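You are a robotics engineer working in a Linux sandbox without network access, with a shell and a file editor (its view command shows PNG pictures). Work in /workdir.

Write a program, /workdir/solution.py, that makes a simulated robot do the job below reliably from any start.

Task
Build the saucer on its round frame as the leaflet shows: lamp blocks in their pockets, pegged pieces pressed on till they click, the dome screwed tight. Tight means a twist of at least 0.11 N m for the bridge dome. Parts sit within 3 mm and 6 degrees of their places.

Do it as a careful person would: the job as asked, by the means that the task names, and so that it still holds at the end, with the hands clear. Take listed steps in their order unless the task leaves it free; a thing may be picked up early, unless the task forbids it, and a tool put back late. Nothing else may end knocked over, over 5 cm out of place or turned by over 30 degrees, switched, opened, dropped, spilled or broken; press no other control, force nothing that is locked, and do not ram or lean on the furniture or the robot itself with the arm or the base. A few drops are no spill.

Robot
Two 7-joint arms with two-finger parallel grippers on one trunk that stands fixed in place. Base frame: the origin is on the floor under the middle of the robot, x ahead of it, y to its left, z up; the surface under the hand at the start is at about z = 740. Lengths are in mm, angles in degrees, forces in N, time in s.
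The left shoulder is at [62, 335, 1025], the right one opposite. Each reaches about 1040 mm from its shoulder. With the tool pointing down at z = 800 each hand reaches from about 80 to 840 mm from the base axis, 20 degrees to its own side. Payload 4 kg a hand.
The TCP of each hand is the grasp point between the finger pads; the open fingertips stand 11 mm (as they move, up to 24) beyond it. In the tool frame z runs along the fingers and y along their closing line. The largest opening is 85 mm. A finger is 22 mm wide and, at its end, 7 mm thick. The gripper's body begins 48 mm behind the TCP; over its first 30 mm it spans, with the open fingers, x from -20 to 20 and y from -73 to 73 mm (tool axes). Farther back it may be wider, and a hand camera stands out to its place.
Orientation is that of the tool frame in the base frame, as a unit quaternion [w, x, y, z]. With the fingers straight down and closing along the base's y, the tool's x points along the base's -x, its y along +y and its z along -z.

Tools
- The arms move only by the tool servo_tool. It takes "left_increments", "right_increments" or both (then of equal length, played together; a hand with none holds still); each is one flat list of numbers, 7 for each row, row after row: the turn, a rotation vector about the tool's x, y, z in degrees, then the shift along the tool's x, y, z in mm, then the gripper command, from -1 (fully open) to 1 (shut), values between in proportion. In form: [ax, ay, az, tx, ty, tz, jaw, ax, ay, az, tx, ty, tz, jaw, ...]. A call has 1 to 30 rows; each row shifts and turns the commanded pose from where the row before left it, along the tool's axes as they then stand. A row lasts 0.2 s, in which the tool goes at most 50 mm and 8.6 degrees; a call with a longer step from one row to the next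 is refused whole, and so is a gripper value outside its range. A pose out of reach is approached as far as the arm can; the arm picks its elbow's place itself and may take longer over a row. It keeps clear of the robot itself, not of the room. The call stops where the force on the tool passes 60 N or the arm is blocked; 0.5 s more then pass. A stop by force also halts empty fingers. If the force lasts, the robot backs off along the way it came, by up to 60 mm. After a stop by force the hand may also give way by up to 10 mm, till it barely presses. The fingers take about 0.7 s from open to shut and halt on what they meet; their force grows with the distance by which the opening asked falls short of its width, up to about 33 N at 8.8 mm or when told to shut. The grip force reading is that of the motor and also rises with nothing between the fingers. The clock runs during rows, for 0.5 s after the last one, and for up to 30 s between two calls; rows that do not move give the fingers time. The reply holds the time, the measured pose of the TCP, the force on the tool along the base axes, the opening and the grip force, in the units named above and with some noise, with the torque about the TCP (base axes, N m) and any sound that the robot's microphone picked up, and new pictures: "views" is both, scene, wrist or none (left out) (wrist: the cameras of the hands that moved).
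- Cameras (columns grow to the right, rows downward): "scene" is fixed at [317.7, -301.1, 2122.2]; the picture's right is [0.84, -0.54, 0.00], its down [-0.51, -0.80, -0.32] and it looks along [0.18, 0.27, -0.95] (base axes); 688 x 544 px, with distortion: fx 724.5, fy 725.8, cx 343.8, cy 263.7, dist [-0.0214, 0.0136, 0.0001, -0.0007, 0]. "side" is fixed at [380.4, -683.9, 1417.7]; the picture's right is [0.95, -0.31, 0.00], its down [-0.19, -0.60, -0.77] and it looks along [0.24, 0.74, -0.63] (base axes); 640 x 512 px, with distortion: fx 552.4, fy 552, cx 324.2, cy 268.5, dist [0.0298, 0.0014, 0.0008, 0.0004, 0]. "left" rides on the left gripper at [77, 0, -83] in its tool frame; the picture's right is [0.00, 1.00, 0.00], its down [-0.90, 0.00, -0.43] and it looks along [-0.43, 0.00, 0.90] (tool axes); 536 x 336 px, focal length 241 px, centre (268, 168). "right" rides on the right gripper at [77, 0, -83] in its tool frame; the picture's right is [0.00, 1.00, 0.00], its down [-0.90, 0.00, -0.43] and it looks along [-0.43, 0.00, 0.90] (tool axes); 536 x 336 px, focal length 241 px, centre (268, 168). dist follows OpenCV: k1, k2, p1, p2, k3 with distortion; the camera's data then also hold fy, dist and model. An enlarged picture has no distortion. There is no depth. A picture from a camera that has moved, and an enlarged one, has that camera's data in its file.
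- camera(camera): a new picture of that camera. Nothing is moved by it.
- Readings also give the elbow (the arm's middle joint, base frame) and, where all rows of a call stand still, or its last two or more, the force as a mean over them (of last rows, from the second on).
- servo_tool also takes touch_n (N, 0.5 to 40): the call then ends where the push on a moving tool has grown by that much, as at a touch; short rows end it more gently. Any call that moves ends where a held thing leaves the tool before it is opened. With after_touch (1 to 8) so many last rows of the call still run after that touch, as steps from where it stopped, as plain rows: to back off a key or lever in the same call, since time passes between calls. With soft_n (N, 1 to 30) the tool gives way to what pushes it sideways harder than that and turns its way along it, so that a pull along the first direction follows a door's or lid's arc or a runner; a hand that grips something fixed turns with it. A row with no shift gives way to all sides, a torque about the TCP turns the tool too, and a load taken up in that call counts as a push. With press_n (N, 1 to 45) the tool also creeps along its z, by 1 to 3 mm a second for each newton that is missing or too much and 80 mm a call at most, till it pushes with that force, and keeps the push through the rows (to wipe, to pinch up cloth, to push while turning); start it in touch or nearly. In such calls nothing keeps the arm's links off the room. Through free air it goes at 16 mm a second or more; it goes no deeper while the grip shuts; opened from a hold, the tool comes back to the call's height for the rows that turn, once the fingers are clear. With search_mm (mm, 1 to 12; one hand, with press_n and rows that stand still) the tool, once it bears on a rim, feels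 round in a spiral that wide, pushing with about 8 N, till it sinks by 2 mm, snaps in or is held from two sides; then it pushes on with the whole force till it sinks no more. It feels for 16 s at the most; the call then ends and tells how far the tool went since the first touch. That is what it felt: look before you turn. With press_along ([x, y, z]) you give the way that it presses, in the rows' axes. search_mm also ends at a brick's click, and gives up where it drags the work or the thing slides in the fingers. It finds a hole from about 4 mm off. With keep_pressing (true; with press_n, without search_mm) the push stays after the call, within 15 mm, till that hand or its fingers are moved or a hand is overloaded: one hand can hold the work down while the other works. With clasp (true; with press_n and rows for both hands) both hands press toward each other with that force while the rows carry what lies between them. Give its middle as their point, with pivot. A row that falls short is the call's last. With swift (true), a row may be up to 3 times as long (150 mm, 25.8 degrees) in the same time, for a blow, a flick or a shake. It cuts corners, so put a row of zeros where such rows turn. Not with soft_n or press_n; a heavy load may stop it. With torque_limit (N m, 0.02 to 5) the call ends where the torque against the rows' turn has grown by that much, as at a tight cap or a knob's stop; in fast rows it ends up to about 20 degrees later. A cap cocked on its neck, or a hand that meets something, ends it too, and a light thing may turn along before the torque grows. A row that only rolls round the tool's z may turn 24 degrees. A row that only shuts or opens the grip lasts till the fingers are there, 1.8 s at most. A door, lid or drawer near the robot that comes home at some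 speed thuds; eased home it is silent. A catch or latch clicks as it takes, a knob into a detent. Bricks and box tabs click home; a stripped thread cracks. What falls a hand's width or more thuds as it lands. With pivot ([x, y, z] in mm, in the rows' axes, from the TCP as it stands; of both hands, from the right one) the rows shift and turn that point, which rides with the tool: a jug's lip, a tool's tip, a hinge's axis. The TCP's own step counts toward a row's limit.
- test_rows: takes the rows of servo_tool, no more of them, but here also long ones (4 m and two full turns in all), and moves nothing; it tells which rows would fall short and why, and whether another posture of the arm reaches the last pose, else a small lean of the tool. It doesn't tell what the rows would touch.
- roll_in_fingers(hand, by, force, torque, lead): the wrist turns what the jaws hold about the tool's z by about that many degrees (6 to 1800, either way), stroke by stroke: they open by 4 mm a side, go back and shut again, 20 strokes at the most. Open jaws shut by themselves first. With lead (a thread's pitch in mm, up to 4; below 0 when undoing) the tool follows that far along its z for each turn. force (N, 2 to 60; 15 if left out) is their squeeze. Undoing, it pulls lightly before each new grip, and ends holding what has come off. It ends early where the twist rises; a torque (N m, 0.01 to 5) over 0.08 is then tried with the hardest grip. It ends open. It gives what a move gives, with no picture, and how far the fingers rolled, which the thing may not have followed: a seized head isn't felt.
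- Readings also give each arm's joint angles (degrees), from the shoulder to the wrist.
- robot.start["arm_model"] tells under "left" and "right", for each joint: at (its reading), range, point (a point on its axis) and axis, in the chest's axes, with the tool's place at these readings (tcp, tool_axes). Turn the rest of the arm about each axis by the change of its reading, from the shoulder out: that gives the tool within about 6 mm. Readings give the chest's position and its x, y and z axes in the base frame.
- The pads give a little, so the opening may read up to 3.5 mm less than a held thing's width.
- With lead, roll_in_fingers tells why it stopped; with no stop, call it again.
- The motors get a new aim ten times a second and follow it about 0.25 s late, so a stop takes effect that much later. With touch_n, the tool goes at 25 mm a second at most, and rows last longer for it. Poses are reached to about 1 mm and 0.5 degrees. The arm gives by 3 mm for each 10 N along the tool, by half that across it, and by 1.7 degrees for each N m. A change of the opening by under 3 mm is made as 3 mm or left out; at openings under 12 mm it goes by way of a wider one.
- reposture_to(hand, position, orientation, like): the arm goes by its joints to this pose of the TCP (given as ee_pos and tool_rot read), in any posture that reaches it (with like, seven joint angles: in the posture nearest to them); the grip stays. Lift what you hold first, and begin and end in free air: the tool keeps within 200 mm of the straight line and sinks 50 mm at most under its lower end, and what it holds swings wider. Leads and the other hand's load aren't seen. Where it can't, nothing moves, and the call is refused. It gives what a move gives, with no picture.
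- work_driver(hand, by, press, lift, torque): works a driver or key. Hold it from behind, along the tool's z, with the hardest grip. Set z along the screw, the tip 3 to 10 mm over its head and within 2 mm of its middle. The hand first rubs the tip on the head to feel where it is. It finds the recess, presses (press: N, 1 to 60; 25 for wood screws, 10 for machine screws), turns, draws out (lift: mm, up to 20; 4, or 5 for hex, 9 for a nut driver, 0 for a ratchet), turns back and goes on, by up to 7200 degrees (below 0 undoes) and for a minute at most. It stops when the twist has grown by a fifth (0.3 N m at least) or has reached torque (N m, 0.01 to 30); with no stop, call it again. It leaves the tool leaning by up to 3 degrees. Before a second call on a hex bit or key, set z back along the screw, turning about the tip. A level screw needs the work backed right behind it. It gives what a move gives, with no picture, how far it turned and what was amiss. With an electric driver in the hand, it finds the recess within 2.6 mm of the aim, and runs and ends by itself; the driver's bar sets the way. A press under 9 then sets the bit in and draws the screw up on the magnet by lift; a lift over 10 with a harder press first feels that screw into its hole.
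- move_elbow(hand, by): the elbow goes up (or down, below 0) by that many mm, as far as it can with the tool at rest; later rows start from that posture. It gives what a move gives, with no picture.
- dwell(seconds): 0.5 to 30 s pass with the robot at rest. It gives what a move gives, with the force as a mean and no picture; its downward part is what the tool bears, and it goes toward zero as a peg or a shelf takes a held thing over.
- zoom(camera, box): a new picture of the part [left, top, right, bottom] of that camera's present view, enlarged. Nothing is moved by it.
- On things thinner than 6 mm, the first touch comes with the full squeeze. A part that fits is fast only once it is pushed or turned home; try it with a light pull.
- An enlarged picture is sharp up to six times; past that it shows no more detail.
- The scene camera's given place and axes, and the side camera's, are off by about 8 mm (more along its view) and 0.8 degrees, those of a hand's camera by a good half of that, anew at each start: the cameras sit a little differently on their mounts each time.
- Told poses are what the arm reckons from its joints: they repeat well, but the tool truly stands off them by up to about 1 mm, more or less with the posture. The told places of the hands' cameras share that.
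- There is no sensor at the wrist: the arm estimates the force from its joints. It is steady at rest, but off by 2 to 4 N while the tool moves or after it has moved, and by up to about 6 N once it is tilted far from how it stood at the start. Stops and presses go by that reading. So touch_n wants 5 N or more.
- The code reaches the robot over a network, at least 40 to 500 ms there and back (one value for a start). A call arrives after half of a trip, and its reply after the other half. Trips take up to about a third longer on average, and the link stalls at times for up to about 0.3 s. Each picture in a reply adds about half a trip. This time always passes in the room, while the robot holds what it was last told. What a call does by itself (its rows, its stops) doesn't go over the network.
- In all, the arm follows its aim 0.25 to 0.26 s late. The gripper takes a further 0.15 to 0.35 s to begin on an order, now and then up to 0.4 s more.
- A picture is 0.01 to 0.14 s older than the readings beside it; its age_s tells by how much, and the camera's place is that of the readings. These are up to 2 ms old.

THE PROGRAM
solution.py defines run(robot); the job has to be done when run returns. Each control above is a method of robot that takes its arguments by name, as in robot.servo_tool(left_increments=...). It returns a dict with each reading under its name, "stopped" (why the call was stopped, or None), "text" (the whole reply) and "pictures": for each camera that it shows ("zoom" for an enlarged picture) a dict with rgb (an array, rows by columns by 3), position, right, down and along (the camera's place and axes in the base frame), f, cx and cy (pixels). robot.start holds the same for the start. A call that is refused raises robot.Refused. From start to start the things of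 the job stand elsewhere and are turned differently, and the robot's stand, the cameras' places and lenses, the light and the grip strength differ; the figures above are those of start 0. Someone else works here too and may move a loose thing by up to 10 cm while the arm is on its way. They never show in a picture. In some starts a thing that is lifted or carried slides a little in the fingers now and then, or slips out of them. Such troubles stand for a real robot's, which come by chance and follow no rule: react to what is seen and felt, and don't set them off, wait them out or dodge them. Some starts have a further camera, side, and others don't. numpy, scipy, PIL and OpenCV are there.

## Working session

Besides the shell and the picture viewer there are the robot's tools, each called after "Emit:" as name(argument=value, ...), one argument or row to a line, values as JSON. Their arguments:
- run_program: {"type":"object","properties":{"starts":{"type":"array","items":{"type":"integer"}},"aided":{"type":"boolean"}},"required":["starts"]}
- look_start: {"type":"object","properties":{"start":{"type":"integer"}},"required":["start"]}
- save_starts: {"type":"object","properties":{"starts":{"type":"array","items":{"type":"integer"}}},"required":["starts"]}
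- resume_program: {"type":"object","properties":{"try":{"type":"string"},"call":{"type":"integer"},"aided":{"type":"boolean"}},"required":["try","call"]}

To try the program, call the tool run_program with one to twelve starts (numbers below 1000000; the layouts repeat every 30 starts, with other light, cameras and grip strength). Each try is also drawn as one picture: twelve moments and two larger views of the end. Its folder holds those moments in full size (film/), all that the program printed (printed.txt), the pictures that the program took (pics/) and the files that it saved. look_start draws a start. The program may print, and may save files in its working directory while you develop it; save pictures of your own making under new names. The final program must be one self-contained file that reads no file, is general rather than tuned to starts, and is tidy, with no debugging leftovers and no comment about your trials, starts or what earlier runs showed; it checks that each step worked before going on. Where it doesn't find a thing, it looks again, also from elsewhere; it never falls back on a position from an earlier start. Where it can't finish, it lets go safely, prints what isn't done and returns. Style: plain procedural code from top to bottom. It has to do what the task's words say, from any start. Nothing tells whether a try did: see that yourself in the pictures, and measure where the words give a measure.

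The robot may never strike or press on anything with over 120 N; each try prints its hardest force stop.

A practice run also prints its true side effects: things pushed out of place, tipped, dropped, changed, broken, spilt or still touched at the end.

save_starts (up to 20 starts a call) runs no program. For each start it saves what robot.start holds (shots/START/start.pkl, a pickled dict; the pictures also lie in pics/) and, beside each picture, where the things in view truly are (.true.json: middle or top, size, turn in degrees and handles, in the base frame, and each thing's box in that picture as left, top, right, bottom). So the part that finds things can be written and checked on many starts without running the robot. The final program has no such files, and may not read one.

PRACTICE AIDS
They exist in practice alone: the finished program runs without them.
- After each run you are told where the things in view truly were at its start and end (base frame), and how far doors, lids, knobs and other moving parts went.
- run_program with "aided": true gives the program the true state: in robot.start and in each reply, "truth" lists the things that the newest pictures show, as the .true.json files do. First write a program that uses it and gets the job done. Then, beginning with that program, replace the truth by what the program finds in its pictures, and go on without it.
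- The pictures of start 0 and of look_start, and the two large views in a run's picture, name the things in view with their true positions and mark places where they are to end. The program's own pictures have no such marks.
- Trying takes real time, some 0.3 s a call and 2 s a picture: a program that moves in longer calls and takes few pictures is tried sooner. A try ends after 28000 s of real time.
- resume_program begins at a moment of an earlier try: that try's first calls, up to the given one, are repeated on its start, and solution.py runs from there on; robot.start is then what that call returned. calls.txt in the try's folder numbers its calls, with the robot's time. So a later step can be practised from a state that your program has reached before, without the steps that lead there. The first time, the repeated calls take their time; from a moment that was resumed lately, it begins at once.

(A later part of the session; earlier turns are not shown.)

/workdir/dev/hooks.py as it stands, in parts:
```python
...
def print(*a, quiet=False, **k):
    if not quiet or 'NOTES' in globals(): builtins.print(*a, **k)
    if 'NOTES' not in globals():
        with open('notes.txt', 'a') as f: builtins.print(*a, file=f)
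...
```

Emit:
run_program(
  starts=[18,13,14,16,17,19,25,27,24,28,29,21],
)

```text
start 18: the program ran to its end; ended at 1830 s after 701 calls; force stops 0; side effects: none; picture: runs/021_start18/film.png
truly, at the start (base frame, mm): window lamp block middle [356.0, 65.0, 756.0], turned 0.0 degrees; window lamp block middle [376.0, 23.0, 756.0], turned 131.0 degrees; window lamp block middle [333.0, 26.0, 756.0], turned 26.0 degrees; window lamp block middle [319.0, -70.0, 752.0], turned 19.0 degrees; window lamp block middle [361.0, -26.0, 756.0], turned -157.0 degrees; window lamp block middle [319.0, -126.0, 752.0], turned -38.0 degrees; bridge tower middle [545.0, -390.0, 768.0], turned -90.0 degrees; red hatch deck panel middle [488.0, 174.0, 757.0], turned -126.0 degrees; yellow hatch deck panel middle [347.0, 321.0, 757.0], turned -156.0 degrees; blue hatch deck panel middle [672.0, 326.0, 754.0], turned 75.0 degrees; green hatch deck panel middle [486.0, 318.0, 757.0], turned 64.0 degrees; orange hatch deck panel middle [634.0, 185.0, 757.0], turned 18.0 degrees; black hatch deck panel middle [390.0, 170.0, 757.0], turned -53.0 degrees; purple band hull piece middle [610.0, -236.0, 764.0], turned -156.0 degrees; white band hull piece middle [317.0, -378.0, 761.0], turned -85.0 degrees; teal band hull piece middle [404.0, -242.0, 764.0], turned 156.0 degrees
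truly, at the end (base frame, mm): window lamp block middle [511.0, 51.0, 759.0], turned 6.0 degrees; window lamp block middle [437.0, 2.0, 759.0], turned -118.0 degrees; window lamp block middle [592.0, -103.0, 759.0], turned 50.0 degrees; window lamp block middle [510.0, -137.0, 759.0], turned -6.0 degrees; window lamp block middle [592.0, 18.0, 759.0], turned 130.0 degrees; window lamp block middle [437.0, -87.0, 759.0], turned -63.0 degrees; bridge tower middle [520.0, -44.0, 776.0], turned -90.0 degrees; red hatch deck panel middle [591.0, 19.0, 765.0], turned -90.0 degrees; yellow hatch deck panel middle [510.0, 45.0, 766.0], turned -90.0 degrees; blue hatch deck panel middle [441.0, 6.0, 765.0], turned -90.0 degrees; green hatch deck panel middle [431.0, -98.0, 765.0], turned -94.0 degrees; orange hatch deck panel middle [509.0, -131.0, 765.0], turned -90.0 degrees; black hatch deck panel middle [591.0, -105.0, 765.0], turned -90.0 degrees; purple band hull piece middle [535.0, -5.0, 772.0], turned -90.0 degrees; white band hull piece middle [477.0, -43.0, 772.0], turned -90.0 degrees; teal band hull piece middle [535.0, -81.0, 772.0], turned -90.0 degrees
white hull: it would not go home
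white hull: it has slid too far in the fingers
The saucer is built.

start 13: the program did not end by itself; ended at 212 s after 95 calls; force stops 0; side effects: none; picture: runs/021_start13/film.png
truly, at the start (base frame, mm): window lamp block middle [530.0, -47.0, 756.0], turned -101.0 degrees; window lamp block middle [523.0, -12.0, 756.0], turned 28.0 degrees; window lamp block middle [487.0, -100.0, 756.0], turned -68.0 degrees; window lamp block middle [469.0, -8.0, 744.0], turned -103.0 degrees; window lamp block middle [534.0, -170.0, 756.0], turned -177.0 degrees; window lamp block middle [493.0, -166.0, 756.0], turned 154.0 degrees; bridge tower middle [659.0, -282.0, 768.0], turned -11.0 degrees; red hatch deck panel middle [638.0, 224.0, 757.0], turned -126.0 degrees; yellow hatch deck panel middle [535.0, 363.0, 757.0], turned 178.0 degrees; blue hatch deck panel middle [810.0, 355.0, 755.0], turned -37.0 degrees; green hatch deck panel middle [636.0, 368.0, 757.0], turned 64.0 degrees; orange hatch deck panel middle [731.0, 221.0, 757.0], turned 8.0 degrees; black hatch deck panel middle [540.0, 220.0, 757.0], turned -53.0 degrees; purple band hull piece middle [854.0, -298.0, 754.0], turned 31.0 degrees; white band hull piece middle [493.0, -273.0, 764.0], turned 116.0 degrees; teal band hull piece middle [671.0, -192.0, 764.0], turned 84.0 degrees
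truly, at the end (base frame, mm): window lamp block middle [530.0, -47.0, 756.0], turned -101.0 degrees; window lamp block middle [523.0, -12.0, 756.0], turned 28.0 degrees; window lamp block middle [487.0, -100.0, 756.0], turned -68.0 degrees; window lamp block middle [469.0, -8.0, 744.0], turned -103.0 degrees; window lamp block middle [534.0, -170.0, 756.0], turned -177.0 degrees; window lamp block middle [493.0, -166.0, 756.0], turned 154.0 degrees; bridge tower middle [659.0, -282.0, 768.0], turned -11.0 degrees; red hatch deck panel middle [638.0, 224.0, 757.0], turned -126.0 degrees; yellow hatch deck panel middle [535.0, 363.0, 757.0], turned 178.0 degrees; blue hatch deck panel middle [810.0, 355.0, 755.0], turned -37.0 degrees; green hatch deck panel middle [636.0, 368.0, 757.0], turned 64.0 degrees; orange hatch deck panel middle [731.0, 221.0, 757.0], turned 8.0 degrees; black hatch deck panel middle [540.0, 220.0, 757.0], turned -53.0 degrees; purple band hull piece middle [854.0, -298.0, 754.0], turned 31.0 degrees; white band hull piece middle [493.0, -273.0, 764.0], turned 116.0 degrees; teal band hull piece middle [671.0, -192.0, 764.0], turned 84.0 degrees

start 14: the program ran to its end; ended at 1263 s after 584 calls; force stops 0; side effects: none; picture: runs/021_start14/film.png
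truly, at the start (base frame, mm): window lamp block middle [491.0, 339.0, 756.0], turned 141.0 degrees; window lamp block middle [433.0, 331.0, 756.0], turned -168.0 degrees; window lamp block middle [469.0, 42.0, 756.0], turned 140.0 degrees; window lamp block middle [430.0, 57.0, 756.0], turned 63.0 degrees; window lamp block middle [411.0, -43.0, 744.0], turned -131.0 degrees; window lamp block middle [417.0, -14.0, 746.0], turned 67.0 degrees; bridge tower middle [630.0, -386.0, 768.0], turned 176.0 degrees; red hatch deck panel middle [588.0, 224.0, 757.0], turned -126.0 degrees; yellow hatch deck panel middle [456.0, 432.0, 757.0], turned -142.0 degrees; blue hatch deck panel middle [756.0, 361.0, 756.0], turned 40.0 degrees; green hatch deck panel middle [615.0, 407.0, 757.0], turned 163.0 degrees; orange hatch deck panel middle [778.0, 203.0, 748.0], turned -165.0 degrees; black hatch deck panel middle [439.0, 242.0, 757.0], turned -117.0 degrees; purple band hull piece middle [687.0, -205.0, 764.0], turned -155.0 degrees; white band hull piece middle [483.0, -189.0, 764.0], turned -98.0 degrees; teal band hull piece middle [587.0, -205.0, 764.0], turned -22.0 degrees
truly, at the end (base frame, mm): window lamp block middle [611.0, 104.0, 759.0], turned -174.0 degrees; window lamp block middle [611.0, -84.0, 759.0], turned 174.0 degrees; window lamp block middle [537.0, 55.0, 759.0], turned -118.0 degrees; window lamp block middle [693.0, -50.0, 759.0], turned 50.0 degrees; window lamp block middle [537.0, -34.0, 759.0], turned -62.0 degrees; window lamp block middle [692.0, 71.0, 759.0], turned 130.0 degrees; bridge tower middle [630.0, -386.0, 768.0], turned 176.0 degrees; red hatch deck panel middle [691.0, 72.0, 765.0], turned -90.0 degrees; yellow hatch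 deck panel middle [610.0, 98.0, 766.0], turned -90.0 degrees; blue hatch deck panel middle [541.0, 59.0, 765.0], turned -90.0 degrees; green hatch deck panel middle [615.0, 407.0, 757.0], turned 163.0 degrees; orange hatch deck panel middle [778.0, 203.0, 748.0], turned -165.0 degrees; black hatch deck panel middle [691.0, -51.0, 765.0], turned -90.0 degrees; purple band hull piece middle [687.0, -205.0, 764.0], turned -155.0 degrees; white band hull piece middle [483.0, -189.0, 764.0], turned -98.0 degrees; teal band hull piece middle [587.0, -205.0, 764.0], turned -22.0 degrees
red panel: it is no longer where it was
orange panel: no way to grip it was found
orange panel: no way to grip it was found
orange panel: no way to grip it was found
orange panel: no way to grip it was found
orange panel: no way to grip it was found
orange panel: no way to grip it was found
orange panel: no way to grip it was found
orange panel: no way to grip it was found
orange panel: no way to grip it was found
orange panel: no way to grip it was found
orange panel: no way to grip it was found
orange panel: no way to grip it was found
orange panel: no way to grip it was found
orange panel: no way to grip it was found
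orange panel: no way to grip it was found
orange panel: no way to grip it was found
Not done: orange panel, green panel, teal hull, white hull, purple hull, wedge, tower, dome, beacon

start 16: the program did not end by itself; ended at 190 s after 80 calls; force stops 0; side effects: none; picture: runs/021_start16/film.png
truly, at the start (base frame, mm): window lamp block middle [430.0, 206.0, 756.0], turned -1.0 degrees; window lamp block middle [454.0, 15.0, 756.0], turned -142.0 degrees; window lamp block middle [435.0, -117.0, 756.0], turned -31.0 degrees; window lamp block middle [431.0, -167.0, 756.0], turned -32.0 degrees; window lamp block middle [419.0, -224.0, 746.0], turned 109.0 degrees; window lamp block middle [459.0, -71.0, 756.0], turned 66.0 degrees; bridge tower middle [649.0, -466.0, 768.0], turned -28.0 degrees; red hatch deck panel middle [588.0, 124.0, 757.0], turned -126.0 degrees; yellow hatch deck panel middle [443.0, 299.0, 757.0], turned 28.0 degrees; blue hatch deck panel middle [777.0, 263.0, 754.0], turned -20.0 degrees; green hatch deck panel middle [586.0, 268.0, 757.0], turned 64.0 degrees; orange hatch deck panel middle [681.0, 120.0, 757.0], turned 8.0 degrees; black hatch deck panel middle [490.0, 120.0, 757.0], turned -53.0 degrees; purple band hull piece middle [717.0, -318.0, 764.0], turned 92.0 degrees; white band hull piece middle [489.0, -305.0, 764.0], turned 87.0 degrees; teal band hull piece middle [587.0, -305.0, 764.0], turned -22.0 degrees
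truly, at the end (base frame, mm): window lamp block middle [430.0, 206.0, 756.0], turned -1.0 degrees; window lamp block middle [454.0, 15.0, 756.0], turned -142.0 degrees; window lamp block middle [435.0, -117.0, 756.0], turned -31.0 degrees; window lamp block middle [431.0, -167.0, 756.0], turned -32.0 degrees; window lamp block middle [419.0, -224.0, 746.0], turned 109.0 degrees; window lamp block middle [459.0, -71.0, 756.0], turned 66.0 degrees; bridge tower middle [649.0, -466.0, 768.0], turned -28.0 degrees; red hatch deck panel middle [588.0, 124.0, 757.0], turned -126.0 degrees; yellow hatch deck panel middle [443.0, 299.0, 757.0], turned 28.0 degrees; blue hatch deck panel middle [777.0, 263.0, 754.0], turned -20.0 degrees; green hatch deck panel middle [586.0, 268.0, 757.0], turned 64.0 degrees; orange hatch deck panel middle [681.0, 120.0, 757.0], turned 8.0 degrees; black hatch deck panel middle [490.0, 120.0, 757.0], turned -53.0 degrees; purple band hull piece middle [717.0, -318.0, 764.0], turned 92.0 degrees; white band hull piece middle [489.0, -305.0, 764.0], turned 87.0 degrees; teal band hull piece middle [587.0, -305.0, 764.0], turned -22.0 degrees

start 17: the program ran to its end; ended at 864 s after 353 calls; force stops 0; side effects: pressed on the robot itself with the arm or base; picture: runs/021_start17/film.png
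truly, at the start (base frame, mm): window lamp block middle [279.0, 82.0, 756.0], turned 90.0 degrees; window lamp block middle [314.0, -102.0, 756.0], turned 89.0 degrees; window lamp block middle [330.0, -147.0, 756.0], turned -88.0 degrees; window lamp block middle [294.0, 45.0, 756.0], turned -55.0 degrees; window lamp block middle [285.0, -209.0, 756.0], turned 45.0 degrees; window lamp block middle [271.0, -271.0, 752.0], turned -158.0 degrees; bridge tower middle [495.0, -390.0, 768.0], turned -90.0 degrees; red hatch deck panel middle [438.0, 174.0, 757.0], turned -126.0 degrees; yellow hatch deck panel middle [328.0, 320.0, 757.0], turned -8.0 degrees; blue hatch deck panel middle [626.0, 301.0, 754.0], turned 0.0 degrees; green hatch deck panel middle [436.0, 318.0, 757.0], turned 64.0 degrees; orange hatch deck panel middle [571.0, 158.0, 757.0], turned 157.0 degrees; black hatch deck panel middle [340.0, 170.0, 757.0], turned -53.0 degrees; purple band hull piece middle [591.0, -282.0, 764.0], turned 156.0 degrees; white band hull piece middle [340.0, -255.0, 764.0], turned 87.0 degrees; teal band hull piece middle [471.0, -270.0, 764.0], turned -32.0 degrees
truly, at the end (base frame, mm): window lamp block middle [460.0, -134.0, 759.0], turned 174.0 degrees; window lamp block middle [461.0, 54.0, 759.0], turned 6.0 degrees; window lamp block middle [387.0, 4.0, 759.0], turned 62.0 degrees; window lamp block middle [542.0, 20.0, 759.0], turned -50.0 degrees; window lamp block middle [545.0, -98.0, 762.0], turned 48.0 degrees; window lamp block middle [271.0, -271.0, 752.0], turned -158.0 degrees; bridge tower middle [495.0, -390.0, 768.0], turned -90.0 degrees; red hatch deck panel middle [438.0, 174.0, 757.0], turned -126.0 degrees; yellow hatch deck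 panel middle [328.0, 320.0, 757.0], turned -8.0 degrees; blue hatch deck panel middle [626.0, 301.0, 754.0], turned 0.0 degrees; green hatch deck panel middle [436.0, 318.0, 757.0], turned 64.0 degrees; orange hatch deck panel middle [571.0, 158.0, 757.0], turned 156.0 degrees; black hatch deck panel middle [340.0, 170.0, 757.0], turned -53.0 degrees; purple band hull piece middle [591.0, -282.0, 764.0], turned 156.0 degrees; white band hull piece middle [340.0, -255.0, 764.0], turned 87.0 degrees; teal band hull piece middle [471.0, -270.0, 764.0], turned -32.0 degrees
lamp: the fingers missed it
lamp: the fingers missed it
lamp: the arm was stopped on its way
lamp: it is no longer where it was
lamp: the fingers missed it
lamp: the fingers missed it
lamp: the arm was stopped on its way
lamp: the fingers missed it
Not done: lamp, board, yellow panel, blue panel, red panel, black panel, orange panel, green panel, teal hull, white hull, purple hull, wedge, tower, dome, beacon

start 19: the program ran to its end; ended at 1524 s after 581 calls; force stops 0; side effects: none; picture: runs/021_start19/film.png
truly, at the start (base frame, mm): window lamp block middle [456.0, 165.0, 756.0], turned 0.0 degrees; window lamp block middle [435.0, 197.0, 756.0], turned -175.0 degrees; window lamp block middle [403.0, 1.0, 744.0], turned -65.0 degrees; window lamp block middle [470.0, -66.0, 756.0], turned 103.0 degrees; window lamp block middle [429.0, -195.0, 756.0], turned -176.0 degrees; window lamp block middle [458.0, 78.0, 756.0], turned 92.0 degrees; bridge tower middle [643.0, -350.0, 768.0], turned -174.0 degrees; red hatch deck panel middle [588.0, 274.0, 757.0], turned -126.0 degrees; yellow hatch deck panel middle [426.0, 463.0, 755.0], turned -169.0 degrees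; blue hatch deck panel middle [723.0, 444.0, 757.0], turned 144.0 degrees; green hatch deck panel middle [553.0, 465.0, 757.0], turned 165.0 degrees; orange hatch deck panel middle [754.0, 268.0, 756.0], turned 100.0 degrees; black hatch deck panel middle [448.0, 292.0, 757.0], turned 148.0 degrees; purple band hull piece middle [687.0, -155.0, 764.0], turned -155.0 degrees; white band hull piece middle [490.0, -154.0, 764.0], turned 87.0 degrees; teal band hull piece middle [587.0, -155.0, 764.0], turned -22.0 degrees
truly, at the end (base frame, mm): window lamp block middle [611.0, 154.0, 759.0], turned 6.0 degrees; window lamp block middle [693.0, 0.0, 759.0], turned -130.0 degrees; window lamp block middle [538.0, 16.0, 759.0], turned 118.0 degrees; window lamp block middle [693.0, 121.0, 759.0], turned 130.0 degrees; window lamp block middle [611.0, -33.0, 759.0], turned 174.0 degrees; window lamp block middle [538.0, 104.0, 759.0], turned -118.0 degrees; bridge tower middle [621.0, 60.0, 776.0], turned 7.0 degrees; red hatch deck panel middle [692.0, 122.0, 765.0], turned -90.0 degrees; yellow hatch deck panel middle [610.0, 149.0, 766.0], turned -90.0 degrees; blue hatch deck panel middle [542.0, 109.0, 765.0], turned -90.0 degrees; green hatch deck panel middle [542.0, 12.0, 765.0], turned -90.0 degrees; orange hatch deck panel middle [610.0, -28.0, 765.0], turned -90.0 degrees; black hatch deck panel middle [691.0, -2.0, 766.0], turned -90.0 degrees; purple band hull piece middle [636.0, 99.0, 772.0], turned -90.0 degrees; white band hull piece middle [577.0, 61.0, 772.0], turned -90.0 degrees; teal band hull piece middle [636.0, 22.0, 772.0], turned -90.0 degrees
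The saucer is built.

start 25: the program ran to its end; ended at 1651 s after 688 calls; force stops 0; side effects: none; picture: runs/021_start25/film.png
truly, at the start (base frame, mm): window lamp block middle [361.0, 95.0, 744.0], turned -172.0 degrees; window lamp block middle [416.0, -82.0, 756.0], turned 122.0 degrees; window lamp block middle [369.0, -311.0, 744.0], turned 93.0 degrees; window lamp block middle [366.0, -236.0, 746.0], turned 57.0 degrees; window lamp block middle [370.0, -188.0, 752.0], turned 14.0 degrees; window lamp block middle [393.0, -118.0, 756.0], turned -15.0 degrees; bridge tower middle [582.0, -378.0, 768.0], turned -2.0 degrees; red hatch deck panel middle [538.0, 174.0, 757.0], turned -126.0 degrees; yellow hatch deck panel middle [393.0, 296.0, 757.0], turned -72.0 degrees; blue hatch deck panel middle [700.0, 302.0, 757.0], turned -165.0 degrees; green hatch deck panel middle [553.0, 339.0, 757.0], turned 31.0 degrees; orange hatch deck panel middle [707.0, 157.0, 756.0], turned 106.0 degrees; black hatch deck panel middle [440.0, 170.0, 757.0], turned -53.0 degrees; purple band hull piece middle [749.0, -416.0, 759.0], turned 113.0 degrees; white band hull piece middle [440.0, -254.0, 764.0], turned 87.0 degrees; teal band hull piece middle [537.0, -255.0, 764.0], turned -22.0 degrees
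truly, at the end (base frame, mm): window lamp block middle [560.0, -133.0, 759.0], turned -6.0 degrees; window lamp block middle [488.0, 4.0, 759.0], turned -118.0 degrees; window lamp block middle [643.0, -101.0, 759.0], turned -130.0 degrees; window lamp block middle [643.0, 20.0, 759.0], turned -50.0 degrees; window lamp block middle [488.0, -84.0, 759.0], turned -62.0 degrees; window lamp block middle [561.0, 53.0, 759.0], turned 6.0 degrees; bridge tower middle [571.0, -41.0, 776.0], turned 178.0 degrees; red hatch deck panel middle [642.0, 22.0, 765.0], turned -90.0 degrees; yellow hatch deck panel middle [560.0, 48.0, 765.0], turned -90.0 degrees; blue hatch deck panel middle [492.0, 8.0, 766.0], turned -90.0 degrees; green hatch deck panel middle [492.0, -89.0, 765.0], turned -90.0 degrees; orange hatch deck panel middle [560.0, -128.0, 765.0], turned -90.0 degrees; black hatch deck panel middle [642.0, -102.0, 765.0], turned -90.0 degrees; purple band hull piece middle [586.0, -2.0, 772.0], turned -90.0 degrees; white band hull piece middle [527.0, -40.0, 772.0], turned -90.0 degrees; teal band hull piece middle [586.0, -79.0, 772.0], turned -90.0 degrees
lamp: it has slid too far in the fingers
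The saucer is built.

start 27: the program ran to its end; ended at 1560 s after 708 calls; force stops 0; side effects: none; picture: runs/021_start27/film.png
truly, at the start (base frame, mm): window lamp block middle [304.0, 2.0, 756.0], turned 88.0 degrees; window lamp block middle [271.0, 48.0, 746.0], turned 91.0 degrees; window lamp block middle [322.0, 80.0, 756.0], turned -55.0 degrees; window lamp block middle [280.0, -176.0, 756.0], turned 151.0 degrees; window lamp block middle [300.0, -31.0, 756.0], turned 162.0 degrees; window lamp block middle [469.0, -143.0, 756.0], turned 156.0 degrees; bridge tower middle [495.0, -340.0, 768.0], turned -90.0 degrees; red hatch deck panel middle [438.0, 224.0, 757.0], turned -126.0 degrees; yellow hatch deck panel middle [336.0, 359.0, 757.0], turned 81.0 degrees; blue hatch deck panel middle [626.0, 376.0, 754.0], turned 15.0 degrees; green hatch deck panel middle [472.0, 446.0, 755.0], turned 111.0 degrees; orange hatch deck panel middle [531.0, 220.0, 757.0], turned 8.0 degrees; black hatch deck panel middle [340.0, 220.0, 757.0], turned -53.0 degrees; purple band hull piece middle [584.0, -220.0, 764.0], turned 60.0 degrees; white band hull piece middle [340.0, -205.0, 764.0], turned 87.0 degrees; teal band hull piece middle [451.0, -228.0, 764.0], turned 145.0 degrees
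truly, at the end (base frame, mm): window lamp block middle [387.0, -34.0, 759.0], turned 118.0 degrees; window lamp block middle [543.0, -50.0, 759.0], turned -130.0 degrees; window lamp block middle [461.0, 104.0, 759.0], turned 6.0 degrees; window lamp block middle [461.0, -84.0, 759.0], turned 174.0 degrees; window lamp block middle [543.0, 70.0, 759.0], turned 130.0 degrees; window lamp block middle [387.0, 54.0, 759.0], turned -118.0 degrees; bridge tower middle [471.0, 10.0, 776.0], turned -90.0 degrees; red hatch deck panel middle [541.0, 72.0, 766.0], turned -90.0 degrees; yellow hatch deck panel middle [460.0, 98.0, 766.0], turned -90.0 degrees; blue hatch deck panel middle [391.0, 58.0, 766.0], turned -90.0 degrees; green hatch deck panel middle [392.0, -39.0, 766.0], turned -90.0 degrees; orange hatch deck panel middle [460.0, -78.0, 765.0], turned -90.0 degrees; black hatch deck panel middle [541.0, -52.0, 765.0], turned -90.0 degrees; purple band hull piece middle [485.0, 49.0, 772.0], turned -90.0 degrees; white band hull piece middle [427.0, 10.0, 772.0], turned -90.0 degrees; teal band hull piece middle [486.0, -29.0, 773.0], turned -90.0 degrees
lamp: the fingers missed it
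The saucer is built.

start 24: the program ran to its end; ended at 1706 s after 729 calls; force stops 0; side effects: none; picture: runs/021_start24/film.png
truly, at the start (base frame, mm): window lamp block middle [356.0, 115.0, 756.0], turned 0.0 degrees; window lamp block middle [356.0, 73.0, 756.0], turned 0.0 degrees; window lamp block middle [333.0, 27.0, 756.0], turned -137.0 degrees; window lamp block middle [356.0, -11.0, 756.0], turned 0.0 degrees; window lamp block middle [317.0, -86.0, 744.0], turned -103.0 degrees; window lamp block middle [300.0, -364.0, 746.0], turned -50.0 degrees; bridge tower middle [545.0, -340.0, 768.0], turned -90.0 degrees; red hatch deck panel middle [488.0, 224.0, 757.0], turned -126.0 degrees; yellow hatch deck panel middle [385.0, 363.0, 757.0], turned 178.0 degrees; blue hatch deck panel middle [656.0, 423.0, 753.0], turned -33.0 degrees; green hatch deck panel middle [498.0, 424.0, 757.0], turned -49.0 degrees; orange hatch deck panel middle [688.0, 271.0, 753.0], turned -93.0 degrees; black hatch deck panel middle [352.0, 232.0, 757.0], turned -63.0 degrees; purple band hull piece middle [677.0, -377.0, 761.0], turned 106.0 degrees; white band hull piece middle [357.0, -181.0, 764.0], turned 23.0 degrees; teal band hull piece middle [487.0, -205.0, 764.0], turned -22.0 degrees
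truly, at the end (base frame, mm): window lamp block middle [438.0, 54.0, 759.0], turned 62.0 degrees; window lamp block middle [511.0, 103.0, 759.0], turned 6.0 degrees; window lamp block middle [592.0, -51.0, 759.0], turned -131.0 degrees; window lamp block middle [593.0, 70.0, 759.0], turned -50.0 degrees; window lamp block middle [510.0, -84.0, 759.0], turned 174.0 degrees; window lamp block middle [437.0, -35.0, 759.0], turned -62.0 degrees; bridge tower middle [520.0, 10.0, 776.0], turned -90.0 degrees; red hatch deck panel middle [592.0, 71.0, 765.0], turned -90.0 degrees; yellow hatch deck panel middle [510.0, 98.0, 765.0], turned -90.0 degrees; blue hatch deck panel middle [442.0, 58.0, 765.0], turned -90.0 degrees; green hatch deck panel middle [441.0, -38.0, 767.0], turned -90.0 degrees; orange hatch deck panel middle [509.0, -79.0, 765.0], turned -90.0 degrees; black hatch deck panel middle [591.0, -53.0, 765.0], turned -90.0 degrees; purple band hull piece middle [536.0, 48.0, 772.0], turned -90.0 degrees; white band hull piece middle [477.0, 10.0, 772.0], turned -90.0 degrees; teal band hull piece middle [535.0, -29.0, 772.0], turned -90.0 degrees
white hull: it would not go home
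white hull: it would not go home
tower: it does not sit right
The saucer is built.

start 28: the program ran to its end; ended at 1519 s after 651 calls; force stops 0; side effects: none; picture: runs/021_start28/film.png
truly, at the start (base frame, mm): window lamp block middle [368.0, 320.0, 756.0], turned 51.0 degrees; window lamp block middle [359.0, 39.0, 756.0], turned 62.0 degrees; window lamp block middle [341.0, -24.0, 756.0], turned -85.0 degrees; window lamp block middle [357.0, -57.0, 756.0], turned 0.0 degrees; window lamp block middle [323.0, -63.0, 746.0], turned -91.0 degrees; window lamp block middle [317.0, -286.0, 744.0], turned -66.0 degrees; bridge tower middle [545.0, -340.0, 768.0], turned -90.0 degrees; red hatch deck panel middle [467.0, 198.0, 757.0], turned 84.0 degrees; yellow hatch deck panel middle [345.0, 434.0, 755.0], turned 139.0 degrees; blue hatch deck panel middle [663.0, 368.0, 754.0], turned 121.0 degrees; green hatch deck panel middle [486.0, 368.0, 757.0], turned 64.0 degrees; orange hatch deck panel middle [631.0, 205.0, 757.0], turned 50.0 degrees; black hatch deck panel middle [339.0, 191.0, 757.0], turned -170.0 degrees; purple band hull piece middle [578.0, -236.0, 764.0], turned -27.0 degrees; white band hull piece middle [368.0, -190.0, 764.0], turned -76.0 degrees; teal band hull piece middle [461.0, -206.0, 764.0], turned 179.0 degrees
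truly, at the end (base frame, mm): window lamp block middle [593.0, -50.0, 759.0], turned 50.0 degrees; window lamp block middle [437.0, 54.0, 759.0], turned 62.0 degrees; window lamp block middle [593.0, 71.0, 759.0], turned -50.0 degrees; window lamp block middle [511.0, 104.0, 759.0], turned 6.0 degrees; window lamp block middle [511.0, -84.0, 759.0], turned -6.0 degrees; window lamp block middle [438.0, -34.0, 759.0], turned 118.0 degrees; bridge tower middle [521.0, 10.0, 776.0], turned -90.0 degrees; red hatch deck panel middle [591.0, 72.0, 765.0], turned -90.0 degrees; yellow hatch deck panel middle [510.0, 99.0, 766.0], turned -90.0 degrees; blue hatch deck panel middle [442.0, 59.0, 765.0], turned -90.0 degrees; green hatch deck panel middle [442.0, -39.0, 766.0], turned -90.0 degrees; orange hatch deck panel middle [510.0, -78.0, 766.0], turned -90.0 degrees; black hatch deck panel middle [592.0, -51.0, 765.0], turned -90.0 degrees; purple band hull piece middle [535.0, 49.0, 772.0], turned -90.0 degrees; white band hull piece middle [477.0, 10.0, 772.0], turned -90.0 degrees; teal band hull piece middle [536.0, -28.0, 772.0], turned -90.0 degrees
blue panel: it has slid too far in the fingers
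The saucer is built.

start 29: the program ran to its end; ended at 1825 s after 665 calls; force stops 0; side effects: none; picture: runs/021_start29/film.png
truly, at the start (base frame, mm): window lamp block middle [466.0, 279.0, 744.0], turned 113.0 degrees; window lamp block middle [514.0, 11.0, 756.0], turned -174.0 degrees; window lamp block middle [466.0, -156.0, 746.0], turned -71.0 degrees; window lamp block middle [462.0, 73.0, 752.0], turned -111.0 degrees; window lamp block middle [506.0, -103.0, 756.0], turned 0.0 degrees; window lamp block middle [480.0, -253.0, 756.0], turned -43.0 degrees; bridge tower middle [695.0, -390.0, 768.0], turned -90.0 degrees; red hatch deck panel middle [638.0, 174.0, 757.0], turned -126.0 degrees; yellow hatch deck panel middle [476.0, 378.0, 754.0], turned 178.0 degrees; blue hatch deck panel middle [792.0, 307.0, 757.0], turned 51.0 degrees; green hatch deck panel middle [636.0, 318.0, 757.0], turned 64.0 degrees; orange hatch deck panel middle [731.0, 171.0, 757.0], turned 8.0 degrees; black hatch deck panel middle [503.0, 184.0, 757.0], turned -109.0 degrees; purple band hull piece middle [766.0, -250.0, 764.0], turned 115.0 degrees; white band hull piece middle [540.0, -254.0, 764.0], turned 87.0 degrees; teal band hull piece middle [637.0, -255.0, 764.0], turned -22.0 degrees
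truly, at the end (base frame, mm): window lamp block middle [743.0, -101.0, 759.0], turned 50.0 degrees; window lamp block middle [662.0, 54.0, 759.0], turned -174.0 degrees; window lamp block middle [588.0, -83.0, 759.0], turned -62.0 degrees; window lamp block middle [661.0, -133.0, 759.0], turned -6.0 degrees; window lamp block middle [588.0, 5.0, 759.0], turned 62.0 degrees; window lamp block middle [744.0, 20.0, 759.0], turned -50.0 degrees; bridge tower middle [671.0, -40.0, 776.0], turned -90.0 degrees; red hatch deck panel middle [742.0, 22.0, 766.0], turned -90.0 degrees; yellow hatch deck panel middle [661.0, 49.0, 766.0], turned -90.0 degrees; blue hatch deck panel middle [592.0, 9.0, 766.0], turned -90.0 degrees; green hatch deck panel middle [592.0, -88.0, 766.0], turned -90.0 degrees; orange hatch deck panel middle [660.0, -128.0, 766.0], turned -90.0 degrees; black hatch deck panel middle [742.0, -102.0, 766.0], turned -90.0 degrees; purple band hull piece middle [687.0, -1.0, 772.0], turned -90.0 degrees; white band hull piece middle [628.0, -39.0, 772.0], turned -90.0 degrees; teal band hull piece middle [686.0, -78.0, 772.0], turned -90.0 degrees
lamp: it is no longer where it was
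The saucer is built.

start 21: the program ran to its end; ended at 1275 s after 592 calls; force stops 0; side effects: none; picture: runs/021_start21/film.png
truly, at the start (base frame, mm): window lamp block middle [502.0, 420.0, 756.0], turned 19.0 degrees; window lamp block middle [330.0, 136.0, 756.0], turned -75.0 degrees; window lamp block middle [375.0, 118.0, 756.0], turned 15.0 degrees; window lamp block middle [332.0, -224.0, 756.0], turned 174.0 degrees; window lamp block middle [379.0, 218.0, 756.0], turned -100.0 degrees; window lamp block middle [337.0, 4.0, 756.0], turned -89.0 degrees; bridge tower middle [545.0, -240.0, 768.0], turned -90.0 degrees; red hatch deck panel middle [488.0, 324.0, 757.0], turned -126.0 degrees; yellow hatch deck panel middle [343.0, 516.0, 757.0], turned 140.0 degrees; blue hatch deck panel middle [633.0, 479.0, 757.0], turned 176.0 degrees; green hatch deck panel middle [507.0, 537.0, 756.0], turned -155.0 degrees; orange hatch deck panel middle [581.0, 320.0, 757.0], turned 8.0 degrees; black hatch deck panel middle [390.0, 320.0, 757.0], turned -53.0 degrees; purple band hull piece middle [638.0, -77.0, 764.0], turned -77.0 degrees; white band hull piece middle [379.0, -85.0, 764.0], turned -73.0 degrees; teal band hull piece middle [487.0, -105.0, 764.0], turned -22.0 degrees
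truly, at the end (base frame, mm): window lamp block middle [438.0, 154.0, 759.0], turned 62.0 degrees; window lamp block middle [510.0, 16.0, 759.0], turned -6.0 degrees; window lamp block middle [593.0, 170.0, 759.0], turned -50.0 degrees; window lamp block middle [437.0, 66.0, 759.0], turned 118.0 degrees; window lamp block middle [511.0, 203.0, 759.0], turned -174.0 degrees; window lamp block middle [592.0, 48.0, 759.0], turned 50.0 degrees; bridge tower middle [521.0, 109.0, 776.0], turned -91.0 degrees; red hatch deck panel middle [591.0, 171.0, 766.0], turned -90.0 degrees; yellow hatch deck panel middle [510.0, 198.0, 766.0], turned -90.0 degrees; blue hatch deck panel middle [442.0, 158.0, 766.0], turned -90.0 degrees; green hatch deck panel middle [441.0, 61.0, 766.0], turned -90.0 degrees; orange hatch deck panel middle [509.0, 21.0, 766.0], turned -90.0 degrees; black hatch deck panel middle [591.0, 47.0, 765.0], turned -90.0 degrees; purple band hull piece middle [536.0, 148.0, 772.0], turned -90.0 degrees; white band hull piece middle [477.0, 110.0, 772.0], turned -90.0 degrees; teal band hull piece middle [535.0, 71.0, 772.0], turned -90.0 degrees
red panel: it has slid too far in the fingers
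The saucer is built.
```

```bash
cd /workdir; tail -15 runs/021_start13/printed.txt; tail -15 runs/021_start16/printed.txt; sed -n '/^12 green panel/,/^16 /p' runs/021_start18/notes.txt | cut -c1-160
```

```text
12 green panel t 917.6 cpu 82
    inspect green panel left 0.84 [0.84, 0.84, 0.42, 0.4] [486.01, 312.34, 757.09] 0.29
    sits 398.35 -7.32 153.68
    pregrasp left 0.0 61.8 0.46 0.96 [-0.12, 0.99, 0.52]
    down None [0.88, 0.17, 0.38] [-0.1, 0.1, 0.5]
    gap 46.0 45.8 [0.1, 0.0, 0.4]
    held 46.0 0.85 [-0.02, 0.35, 0.23] [-0.04, 0.15, 0.41]
    held 46.0 0.91 [0.08, 0.03, -0.06] [0.04, 0.14, -0.06]
    frame 0.78 [-0.39, -0.16, 0.28] -0.05
    align 0.84 22.36 0.21
    held 46.0 0.88 [0.04, 0.0, 0.01] [-0.03, 0.08, -0.03]
    frame 0.78 [-0.09, -0.25, -0.17] -0.04
    align 0.34 10.27 0.28
    touch True [0.57, -0.3, 6.38] [-1.2, 0.1, 2.5] [] 955.0
    press ['the left tool went since the first touch: [-0.3, 0.4, -5.3]', 'heard: snap'] [-0.1, -0.9, 1.3] 46.0 961.2
    end [0.17, 0.2, 0.68]
    frame 0.83 [0.26, 0.15, 0.26] -0.16
    placed 0.95
    sits 0.45 0.86 0.35
13 teal hull t 967.4 cpu 84
    inspect teal hull right 0.91 [0.91, 0.91, 0.45, 0.44] [399.72, -241.55, 763.0] 0.23
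    sits 210.49 -8.81 114.17
    pregrasp right 0.0 61.2 0.34 0.92 [0.39, -0.2, 0.23]
    down None [0.43, -0.01, -1.9] [0.0, 0.3, 0.8]
    gap 45.2 45.2 [-0.4, 0.1, 0.6]
    held 45.2 0.92 [0.3, 0.01, 0.44] [0.46, -0.3, -0.21]
    held 45.2 0.82 [-0.11, -0.05, 0.22] [0.24, 0.16, -0.03]
    frame 0.83 [0.08, 0.2, -0.41] -0.18
    align 1.27 28.33 0.81
    held 45.2 0.8 [0.08, -0.01, -0.07] [-0.04, -0.03, -0.04]
    frame 0.83 [-0.08, 0.11, -0.13] -0.16
    align 0.38 17.84 0.45
    touch True [0.22, 0.37, 5.63] [1.6, 0.4, 2.1] [] 1015.1
    press ['the right tool went since the first touch: [0.4, -0.3, -5.3]', 'heard: snap'] [-0.1, -1.3, 1.4] 45.2 1022.3
    end [1.02, 0.37, -0.27]
    frame 0.87 [0.35, 0.02, -0.05] -0.14
    placed 0.88
    sits 0.28 -0.05 0.72
14 white hull t 1028.4 cpu 85
    inspect white hull right 0.93 [0.93, 0.93, 0.51, 0.49] [316.03, -377.86, 760.04] 17.03
    mat 0.91 [0.07, -3.7, 0.01]
    sits 373.7 -10.99 18.05
    pregrasp right 28.0 61.2 19.1 0.9 [-0.06, -0.04, 0.03]
    down None [-0.13, -0.11, -1.34] [-0.2, 0.5, 0.6]
    gap 46.0 45.2 [-0.1, 0.4, 0.9]
    held 46.0 0.84 [-1.03, 1.09, 0.27] [-0.29, -0.12, 0.63]
    held 46.0 0.91 [-0.1, 0.04, 0.19] [-0.06, -0.03, -0.06]
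    frame 0.82 [0.1, -0.33, 0.16] -0.07
    align 1.62 28.97 0.31
    held 46.0 0.89 [-0.04, -0.01, 0.06] [0.02, 0.01, -0.0]
    frame 0.84 [-0.17, -0.18, 0.01] -0.02
    align 0.16 17.36 0.22
    touch True [0.19, 0.08, 5.26] [0.2, 0.3, 3.4] [] 1068.2
    press ['the right tool went since the first touch: [-1.5, -1.3, -2.2]'] [6.5, 8.2, 9.9] 44.8 1085.7
    end [-1.51, -1.42, 2.56]
    follows [-1.14, -1.92, 0.57]
    !! servo_tool heard: pop
    held 44.8 0.87 [-0.65, -1.54, -1.67] [2.96, -4.0, 1.17]
    held 44.8 0.88 [0.3, -0.21, -0.47] [0.42, 0.07, 0.24]
    frame 0.69 [-1.13, -1.87, 0.06] -0.14
    align 3.54 21.18 5.71
    held 44.8 0.91 [0.07, -0.04, -0.09] [0.13, -0.02, 0.04]
    frame 0.69 [-0.07, -0.29, -0.08] -0.2
    align 1.24 18.34 0.32
    held 44.8 0.91 [0.01, -0.02, -0.01] [-0.02, -0.0, 0.02]
    frame 0.72 [-0.08, 0.24, 0.02] -0.27
    align 1.06 18.05 0.39
    held 44.8 0.91 [0.03, 0.03, -0.04] [-0.02, 0.01, -0.01]
    frame 0.7 [0.25, 0.09, -0.02] -0.35
    align 0.26 18.04 0.46
    touch True [0.12, 0.58, 4.94] [-1.0, 0.8, 0.6] [] 1108.8
    press ['the right tool went since the first touch: [-0.1, -0.2, 0.2]'] [-2.1, 1.4, 6.5] 44.8 1126.5
    end [0.02, 0.28, 4.54]
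    follows [0.13, 0.39, 0.11]
    held 44.5 0.91 [-0.24, -0.05, -0.24] [0.15, -0.68, -0.09]
    held 44.5 0.91 [0.03, -0.04, -0.03] [0.2, -0.02, 0.0]
    frame 0.7 [-0.01, -0.16, 0.22] -0.43
    align 0.56 15.19 0.42
    held 44.5 0.9 [-0.01, 0.04, -0.01] [-0.12, 0.01, -0.01]
    frame 0.7 [-0.13, -0.0, -0.05] -0.53
    align 0.82 18.35 0.52
    touch True [0.09, 0.43, 5.12] [-1.1, 0.6, 1.7] [] 1143.2
    press ['the right tool went since the first touch: [-0.1, -0.2, 0.3]'] [0.2, 4.7, 6.8] 44.5 1160.7
    end [0.19, -0.57, 5.02]
    follows [0.45, 0.38, 0.03]
    held 44.5 0.92 [-0.16, -0.04, -0.12] [0.11, -0.48, -0.02]
white hull: it would not go home
    lowered None [-0.11, -0.13, 1.34] [-1.1, 0.0, 3.9] 15.03 0.0
    inspect white hull left 0.92 [0.92, 0.92, 0.54, 0.54] [430.06, 153.16, 764.14] 0.89
    sits 200.06 -7.23 0.25
    pregrasp left 0.0 61.2 0.36 0.94 [-0.16, 0.35, -0.16]
    down None [0.06, -1.11, -0.3] [0.4, -0.4, 1.1]
    gap 45.2 45.2 [0.3, -0.5, 0.9]
    held 45.2 0.92 [0.11, 0.16, 0.61] [-0.66, -0.29, 0.1]
    held 45.2 0.84 [-0.02, -0.02, 0.01] [0.04, 0.21, -0.09]
    frame 0.8 [-0.16, 0.65, 0.11] -0.33
    align 0.79 30.94 0.37
    held 45.2 0.8 [-0.06, -0.03, -0.01] [0.12, -0.03, 0.07]
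    frame 0.79 [0.03, 0.04, 0.03] -0.33
    align 0.1 18.14 0.11
    touch True [0.3, -0.35, 5.94] [0.4, -0.1, 1.5] [] 1221.4
    press ['the left tool went since the first touch: [0.2, 0.0, -0.1]'] [-3.7, -0.7, 8.1] 45.2 1239.0
    end [0.7, -0.75, 5.54]
    follows [0.26, 0.05, 0.24]
    held 45.2 0.86 [-0.02, 0.03, 0.07] [-0.12, -0.08, 0.01]
    held 45.2 0.78 [-0.15, -0.01, 0.19] [0.1, -0.03, 0.17]
    frame 0.81 [-0.04, 0.27, 0.07] -0.26
    align 3.04 16.33 0.53
    held 45.2 0.8 [0.1, -0.03, -0.15] [0.13, 0.04, -0.03]
    frame 0.81 [-0.15, -0.2, 0.08] -0.27
    align 0.36 17.56 0.18
    touch True [0.26, -0.44, 5.67] [-0.9, -0.2, 1.4] [] 1257.3
    press ['the left tool went since the first touch: [0.4, 0.0, -2.0]'] [-4.3, 8.4, 8.8] 45.2 1274.8
    end [0.46, -0.94, 3.37]
    follows [0.36, -0.67, 0.34]
    held 45.2 0.86 [0.13, 0.04, -0.04] [-0.21, 0.11, -0.23]
    held 45.2 0.86 [-0.03, 0.01, -0.08] [-0.0, -0.07, -0.03]
    frame 0.8 [0.72, -0.42, -0.11] -0.22
    align 2.8 27.22 1.25
    held 45.6 0.71 [-1.41, -0.32, -0.02] [-0.82, -8.83, 0.73]
    frame 0.8 [-0.15, -0.15, -0.01] -0.22
    align 0.59 19.53 8.78
    held 45.6 0.63 [0.01, -0.16, -0.64] [-0.21, -2.08, 0.6]
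    frame 0.81 [-0.03, -0.01, -0.13] -0.21
white hull: it has slid too far in the fingers
    lowered stopped in row 4 (left hand): the force on the tool changed by as much as was asked; the commanded pose now lies on the row's line, as far along as 
    inspect white hull left 0.92 [0.92, 0.92, 0.54, 0.54] [427.6, 152.77, 764.16] 0.68
    sits 200.34 -7.31 88.84
    pregrasp left 0.0 61.2 0.49 0.95 [0.06, -0.19, 0.18]
    down None [-0.45, -0.18, -0.07] [0.3, 0.3, -0.1]
    gap 45.2 45.2 [0.5, 0.5, 0.2]
    held 45.2 0.88 [-0.28, 0.07, 0.75] [-0.2, -0.48, -0.36]
    held 45.2 0.83 [-0.11, 0.01, 0.05] [-0.14, 0.07, -0.14]
    frame 0.81 [0.0, -0.16, 0.13] -0.19
    align 0.97 29.12 0.39
    held 45.2 0.8 [-0.04, -0.05, 0.07] [0.15, 0.06, 0.15]
    frame 0.8 [0.19, 0.04, -0.06] -0.23
    align 0.49 18.03 0.2
    touch True [-0.13, -0.64, 5.93] [-0.2, -0.3, 1.7] [] 1334.9
    press ['the left tool went since the first touch: [0.0, 0.3, -5.1]', 'heard: snap'] [0.9, -0.3, 1.1] 45.2 1341.2
    end [-0.13, -0.14, 0.13]
    frame 0.79 [-0.25, -0.12, 0.06] -0.25
    placed 0.88
    sits 0.26 0.36 0.75
15 purple hull t 1347.4 cpu 97
    inspect purple hull right 0.93 [0.93, 0.93, 0.45, 0.44] [613.37, -235.56, 762.94] 0.51
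    mat 0.89 [0.71, -0.0, -0.05]
    sits 246.84 -8.66 65.43
    pregrasp right 0.0 61.2 0.36 0.92 [0.17, -0.29, 0.09]
    down None [-2.05, 0.03, 0.68] [0.9, 1.0, -0.5]
    gap 45.2 45.2 [0.8, 0.5, -0.4]
    held 45.2 0.91 [0.14, -0.07, -0.1] [-0.27, -0.07, 0.08]
    held 45.2 0.85 [-0.07, 0.07, 0.04] [-0.3, 0.04, -0.11]
    frame 0.81 [0.48, 0.44, -0.53] -0.3
    align 2.82 29.99 0.5
    held 45.2 0.85 [-0.01, 0.02, 0.06] [-0.18, 0.12, -0.01]
    frame 0.82 [-0.04, -0.2, 0.1] -0.27
    align 0.72 17.71 0.15
    touch True [-0.06, -0.08, 5.21] [2.5, 2.3, 1.9] [] 1390.1
    press ['the right tool went since the first touch: [0.1, 0.4, -5.2]', 'heard: snap'] [1.3, 0.7, 0.7] 45.2 1404.4
    end [-0.36, 0.02, -0.59]
    frame 0.85 [0.04, 0.09, 0.11] -0.34
    placed 0.9
    sits 0.19 -0.21 0.27
16 wedge t 1410.4 cpu 99
```

```bash
cd /workdir && grep -nE ' 10(6[0-9]|8[0-9]|9[0-9])\.' runs/021_start18/calls.txt; ls runs/021_start18/pics | sed -n '1,3p;$p'; ls runs/021_start18/pics | wc -l; ls runs/021_start13 runs/021_start16; tail -5 runs/021_start13/notes.txt;  tail -5 runs/021_start16/notes.txt; tail -3 runs/021_start16/calls.txt
```

```text
449:449 1061.8 s servo_tool
450:450 1062.2 s zoom
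451:451 1064.5 s servo_tool
452:452 1065.0 s zoom
453:453 1068.2 s servo_tool
454:454 1085.7 s servo_tool
455:455 1087.3 s servo_tool
456:456 1089.9 s servo_tool
457:457 1090.4 s zoom
458:458 1092.5 s servo_tool
459:459 1093.0 s zoom
460:460 1095.5 s servo_tool
461:461 1095.9 s zoom
462:462 1099.1 s servo_tool
463:463 1099.6 s zoom
000_left.json
000_left.png
000_right.json
763_zoom.png
474
runs/021_start13:
calls.txt
debug.pkl
elbows.txt
film
film.png
notes.txt
pics
printed.txt
solution.py

runs/021_start16:
calls.txt
debug.pkl
elbows.txt
film
film.png
notes.txt
pics
printed.txt
solution.py
    inspect lamp right 0.89 [0.89, 0.88, 0.56, 0.52, 0.48, 0.48, 0.43, 0.36] [492.6, -165.31, 755.79] 0.41
    found lamp 0.78 [492.61, -165.31, 755.78] 0.0
    inspect lamp right 0.87 [0.87, 0.86, 0.66, 0.6, 0.56, 0.52, 0.52, 0.5] [530.03, -46.56, 755.55] 1.53
    found lamp 0.77 [530.02, -46.56, 755.55] 0.0
    inspect lamp right 0.79 [0.79, 0.79, 0.56, 0.52, 0.51, 0.49, 0.48, 0.43] [487.56, -99.2, 756.3] 4.03
    found board 0.92 [567.51, -440.85, 759.2] 1.13
    found dome 0.77 [812.5, -386.48, 745.46] 1.76
    found beacon 0.86 [731.63, -453.99, 755.73] 1.58
    found wedge 0.9 [463.41, -457.55, 773.91] 3.67
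    inspect lamp left 0.95 [0.95, 0.94, 0.63, 0.62, 0.61, 0.55, 0.53, 0.5] [431.57, 205.94, 756.04] 0.25
78 186.4 s zoom
79 189.4 s servo_tool
80 189.8 s zoom
```

```bash
cd /workdir && wc -c runs/021_start1[36]/printed.txt; tail -3 runs/021_start13/calls.txt; dmesg 2>/dev/null | tail -5; free -m; cat /sys/fs/cgroup/memory.max /sys/fs/cgroup/memory.peak /sys/fs/cgroup/memory.events 2>/dev/null; df -h /workdir /tmp | cat; du -sh runs; ls -la --time-style=full-iso runs/021_start1[36]/notes.txt runs/021_start*/solution.py | cut -c25-
```

```text
0 runs/021_start13/printed.txt
0 runs/021_start16/printed.txt
0 total
93 208.9 s zoom
94 211.6 s servo_tool
95 211.7 s zoom
               total        used        free      shared  buff/cache   available
Mem:            3984         348        3397          13         478        3636
Swap:              0           0           0
Filesystem      Size  Used Avail Use% Mounted on
/dev/vda        252G   11G   71G  13% /
/dev/vda        252G   11G   71G  13% /
8.7G	runs
   1527 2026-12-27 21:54:48.710251054 +0000 runs/021_start13/notes.txt
 102765 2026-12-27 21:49:26.501180370 +0000 runs/021_start13/solution.py
 102765 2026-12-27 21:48:51.683512296 +0000 runs/021_start14/solution.py
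   1274 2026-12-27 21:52:38.190245549 +0000 runs/021_start16/notes.txt
 102765 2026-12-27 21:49:24.730624033 +0000 runs/021_start16/solution.py
 102765 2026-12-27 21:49:27.229877331 +0000 runs/021_start17/solution.py
 102765 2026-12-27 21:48:51.492162310 +0000 runs/021_start18/solution.py
 102765 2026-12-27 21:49:08.109420115 +0000 runs/021_start19/solution.py
 102765 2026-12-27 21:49:07.087803244 +0000 runs/021_start21/solution.py
 102765 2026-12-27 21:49:28.118862417 +0000 runs/021_start24/solution.py
 102765 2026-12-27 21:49:09.209516242 +0000 runs/021_start25/solution.py
 102765 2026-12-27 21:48:52.477346844 +0000 runs/021_start27/solution.py
 102765 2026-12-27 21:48:51.864528376 +0000 runs/021_start28/solution.py
 102765 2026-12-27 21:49:08.342151642 +0000 runs/021_start29/solution.py
```

```bash
cd /workdir && python - <<'E'
import json,glob,cv2,numpy as np
fs=sorted(glob.glob('runs/021_start18/pics/*_zoom.json'))
print(open(fs[0]).read()[:600])
calls=[l.split() for l in open('runs/021_start18/calls.txt')]
z=[c for c in calls if c[-1]=='zoom']
print(len(z),len(fs))
idx=[i for i,c in enumerate(z) if c[0] in ('452','457','459','461','463')]
ims=[cv2.imread(fs[i].replace('.json','.png')) for i in idx]
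ims.append(cv2.imread(fs[-1].replace('.json','.png')))
cv2.imwrite('v/a.png',np.vstack([np.hstack(ims[:3]),np.hstack(ims[3:])]))
E
```

```text
{"position": [679.7, 230.4, 1140.6], "right": [-0.0029, -1.0, -0.0037], "down": [-1.0, 0.0029, -0.0009], "along": [0.0009, 0.0037, -1.0], "f": 444.4, "cx": 494.8, "cy": 291.7, "age_s": 0.034}
233 233
```

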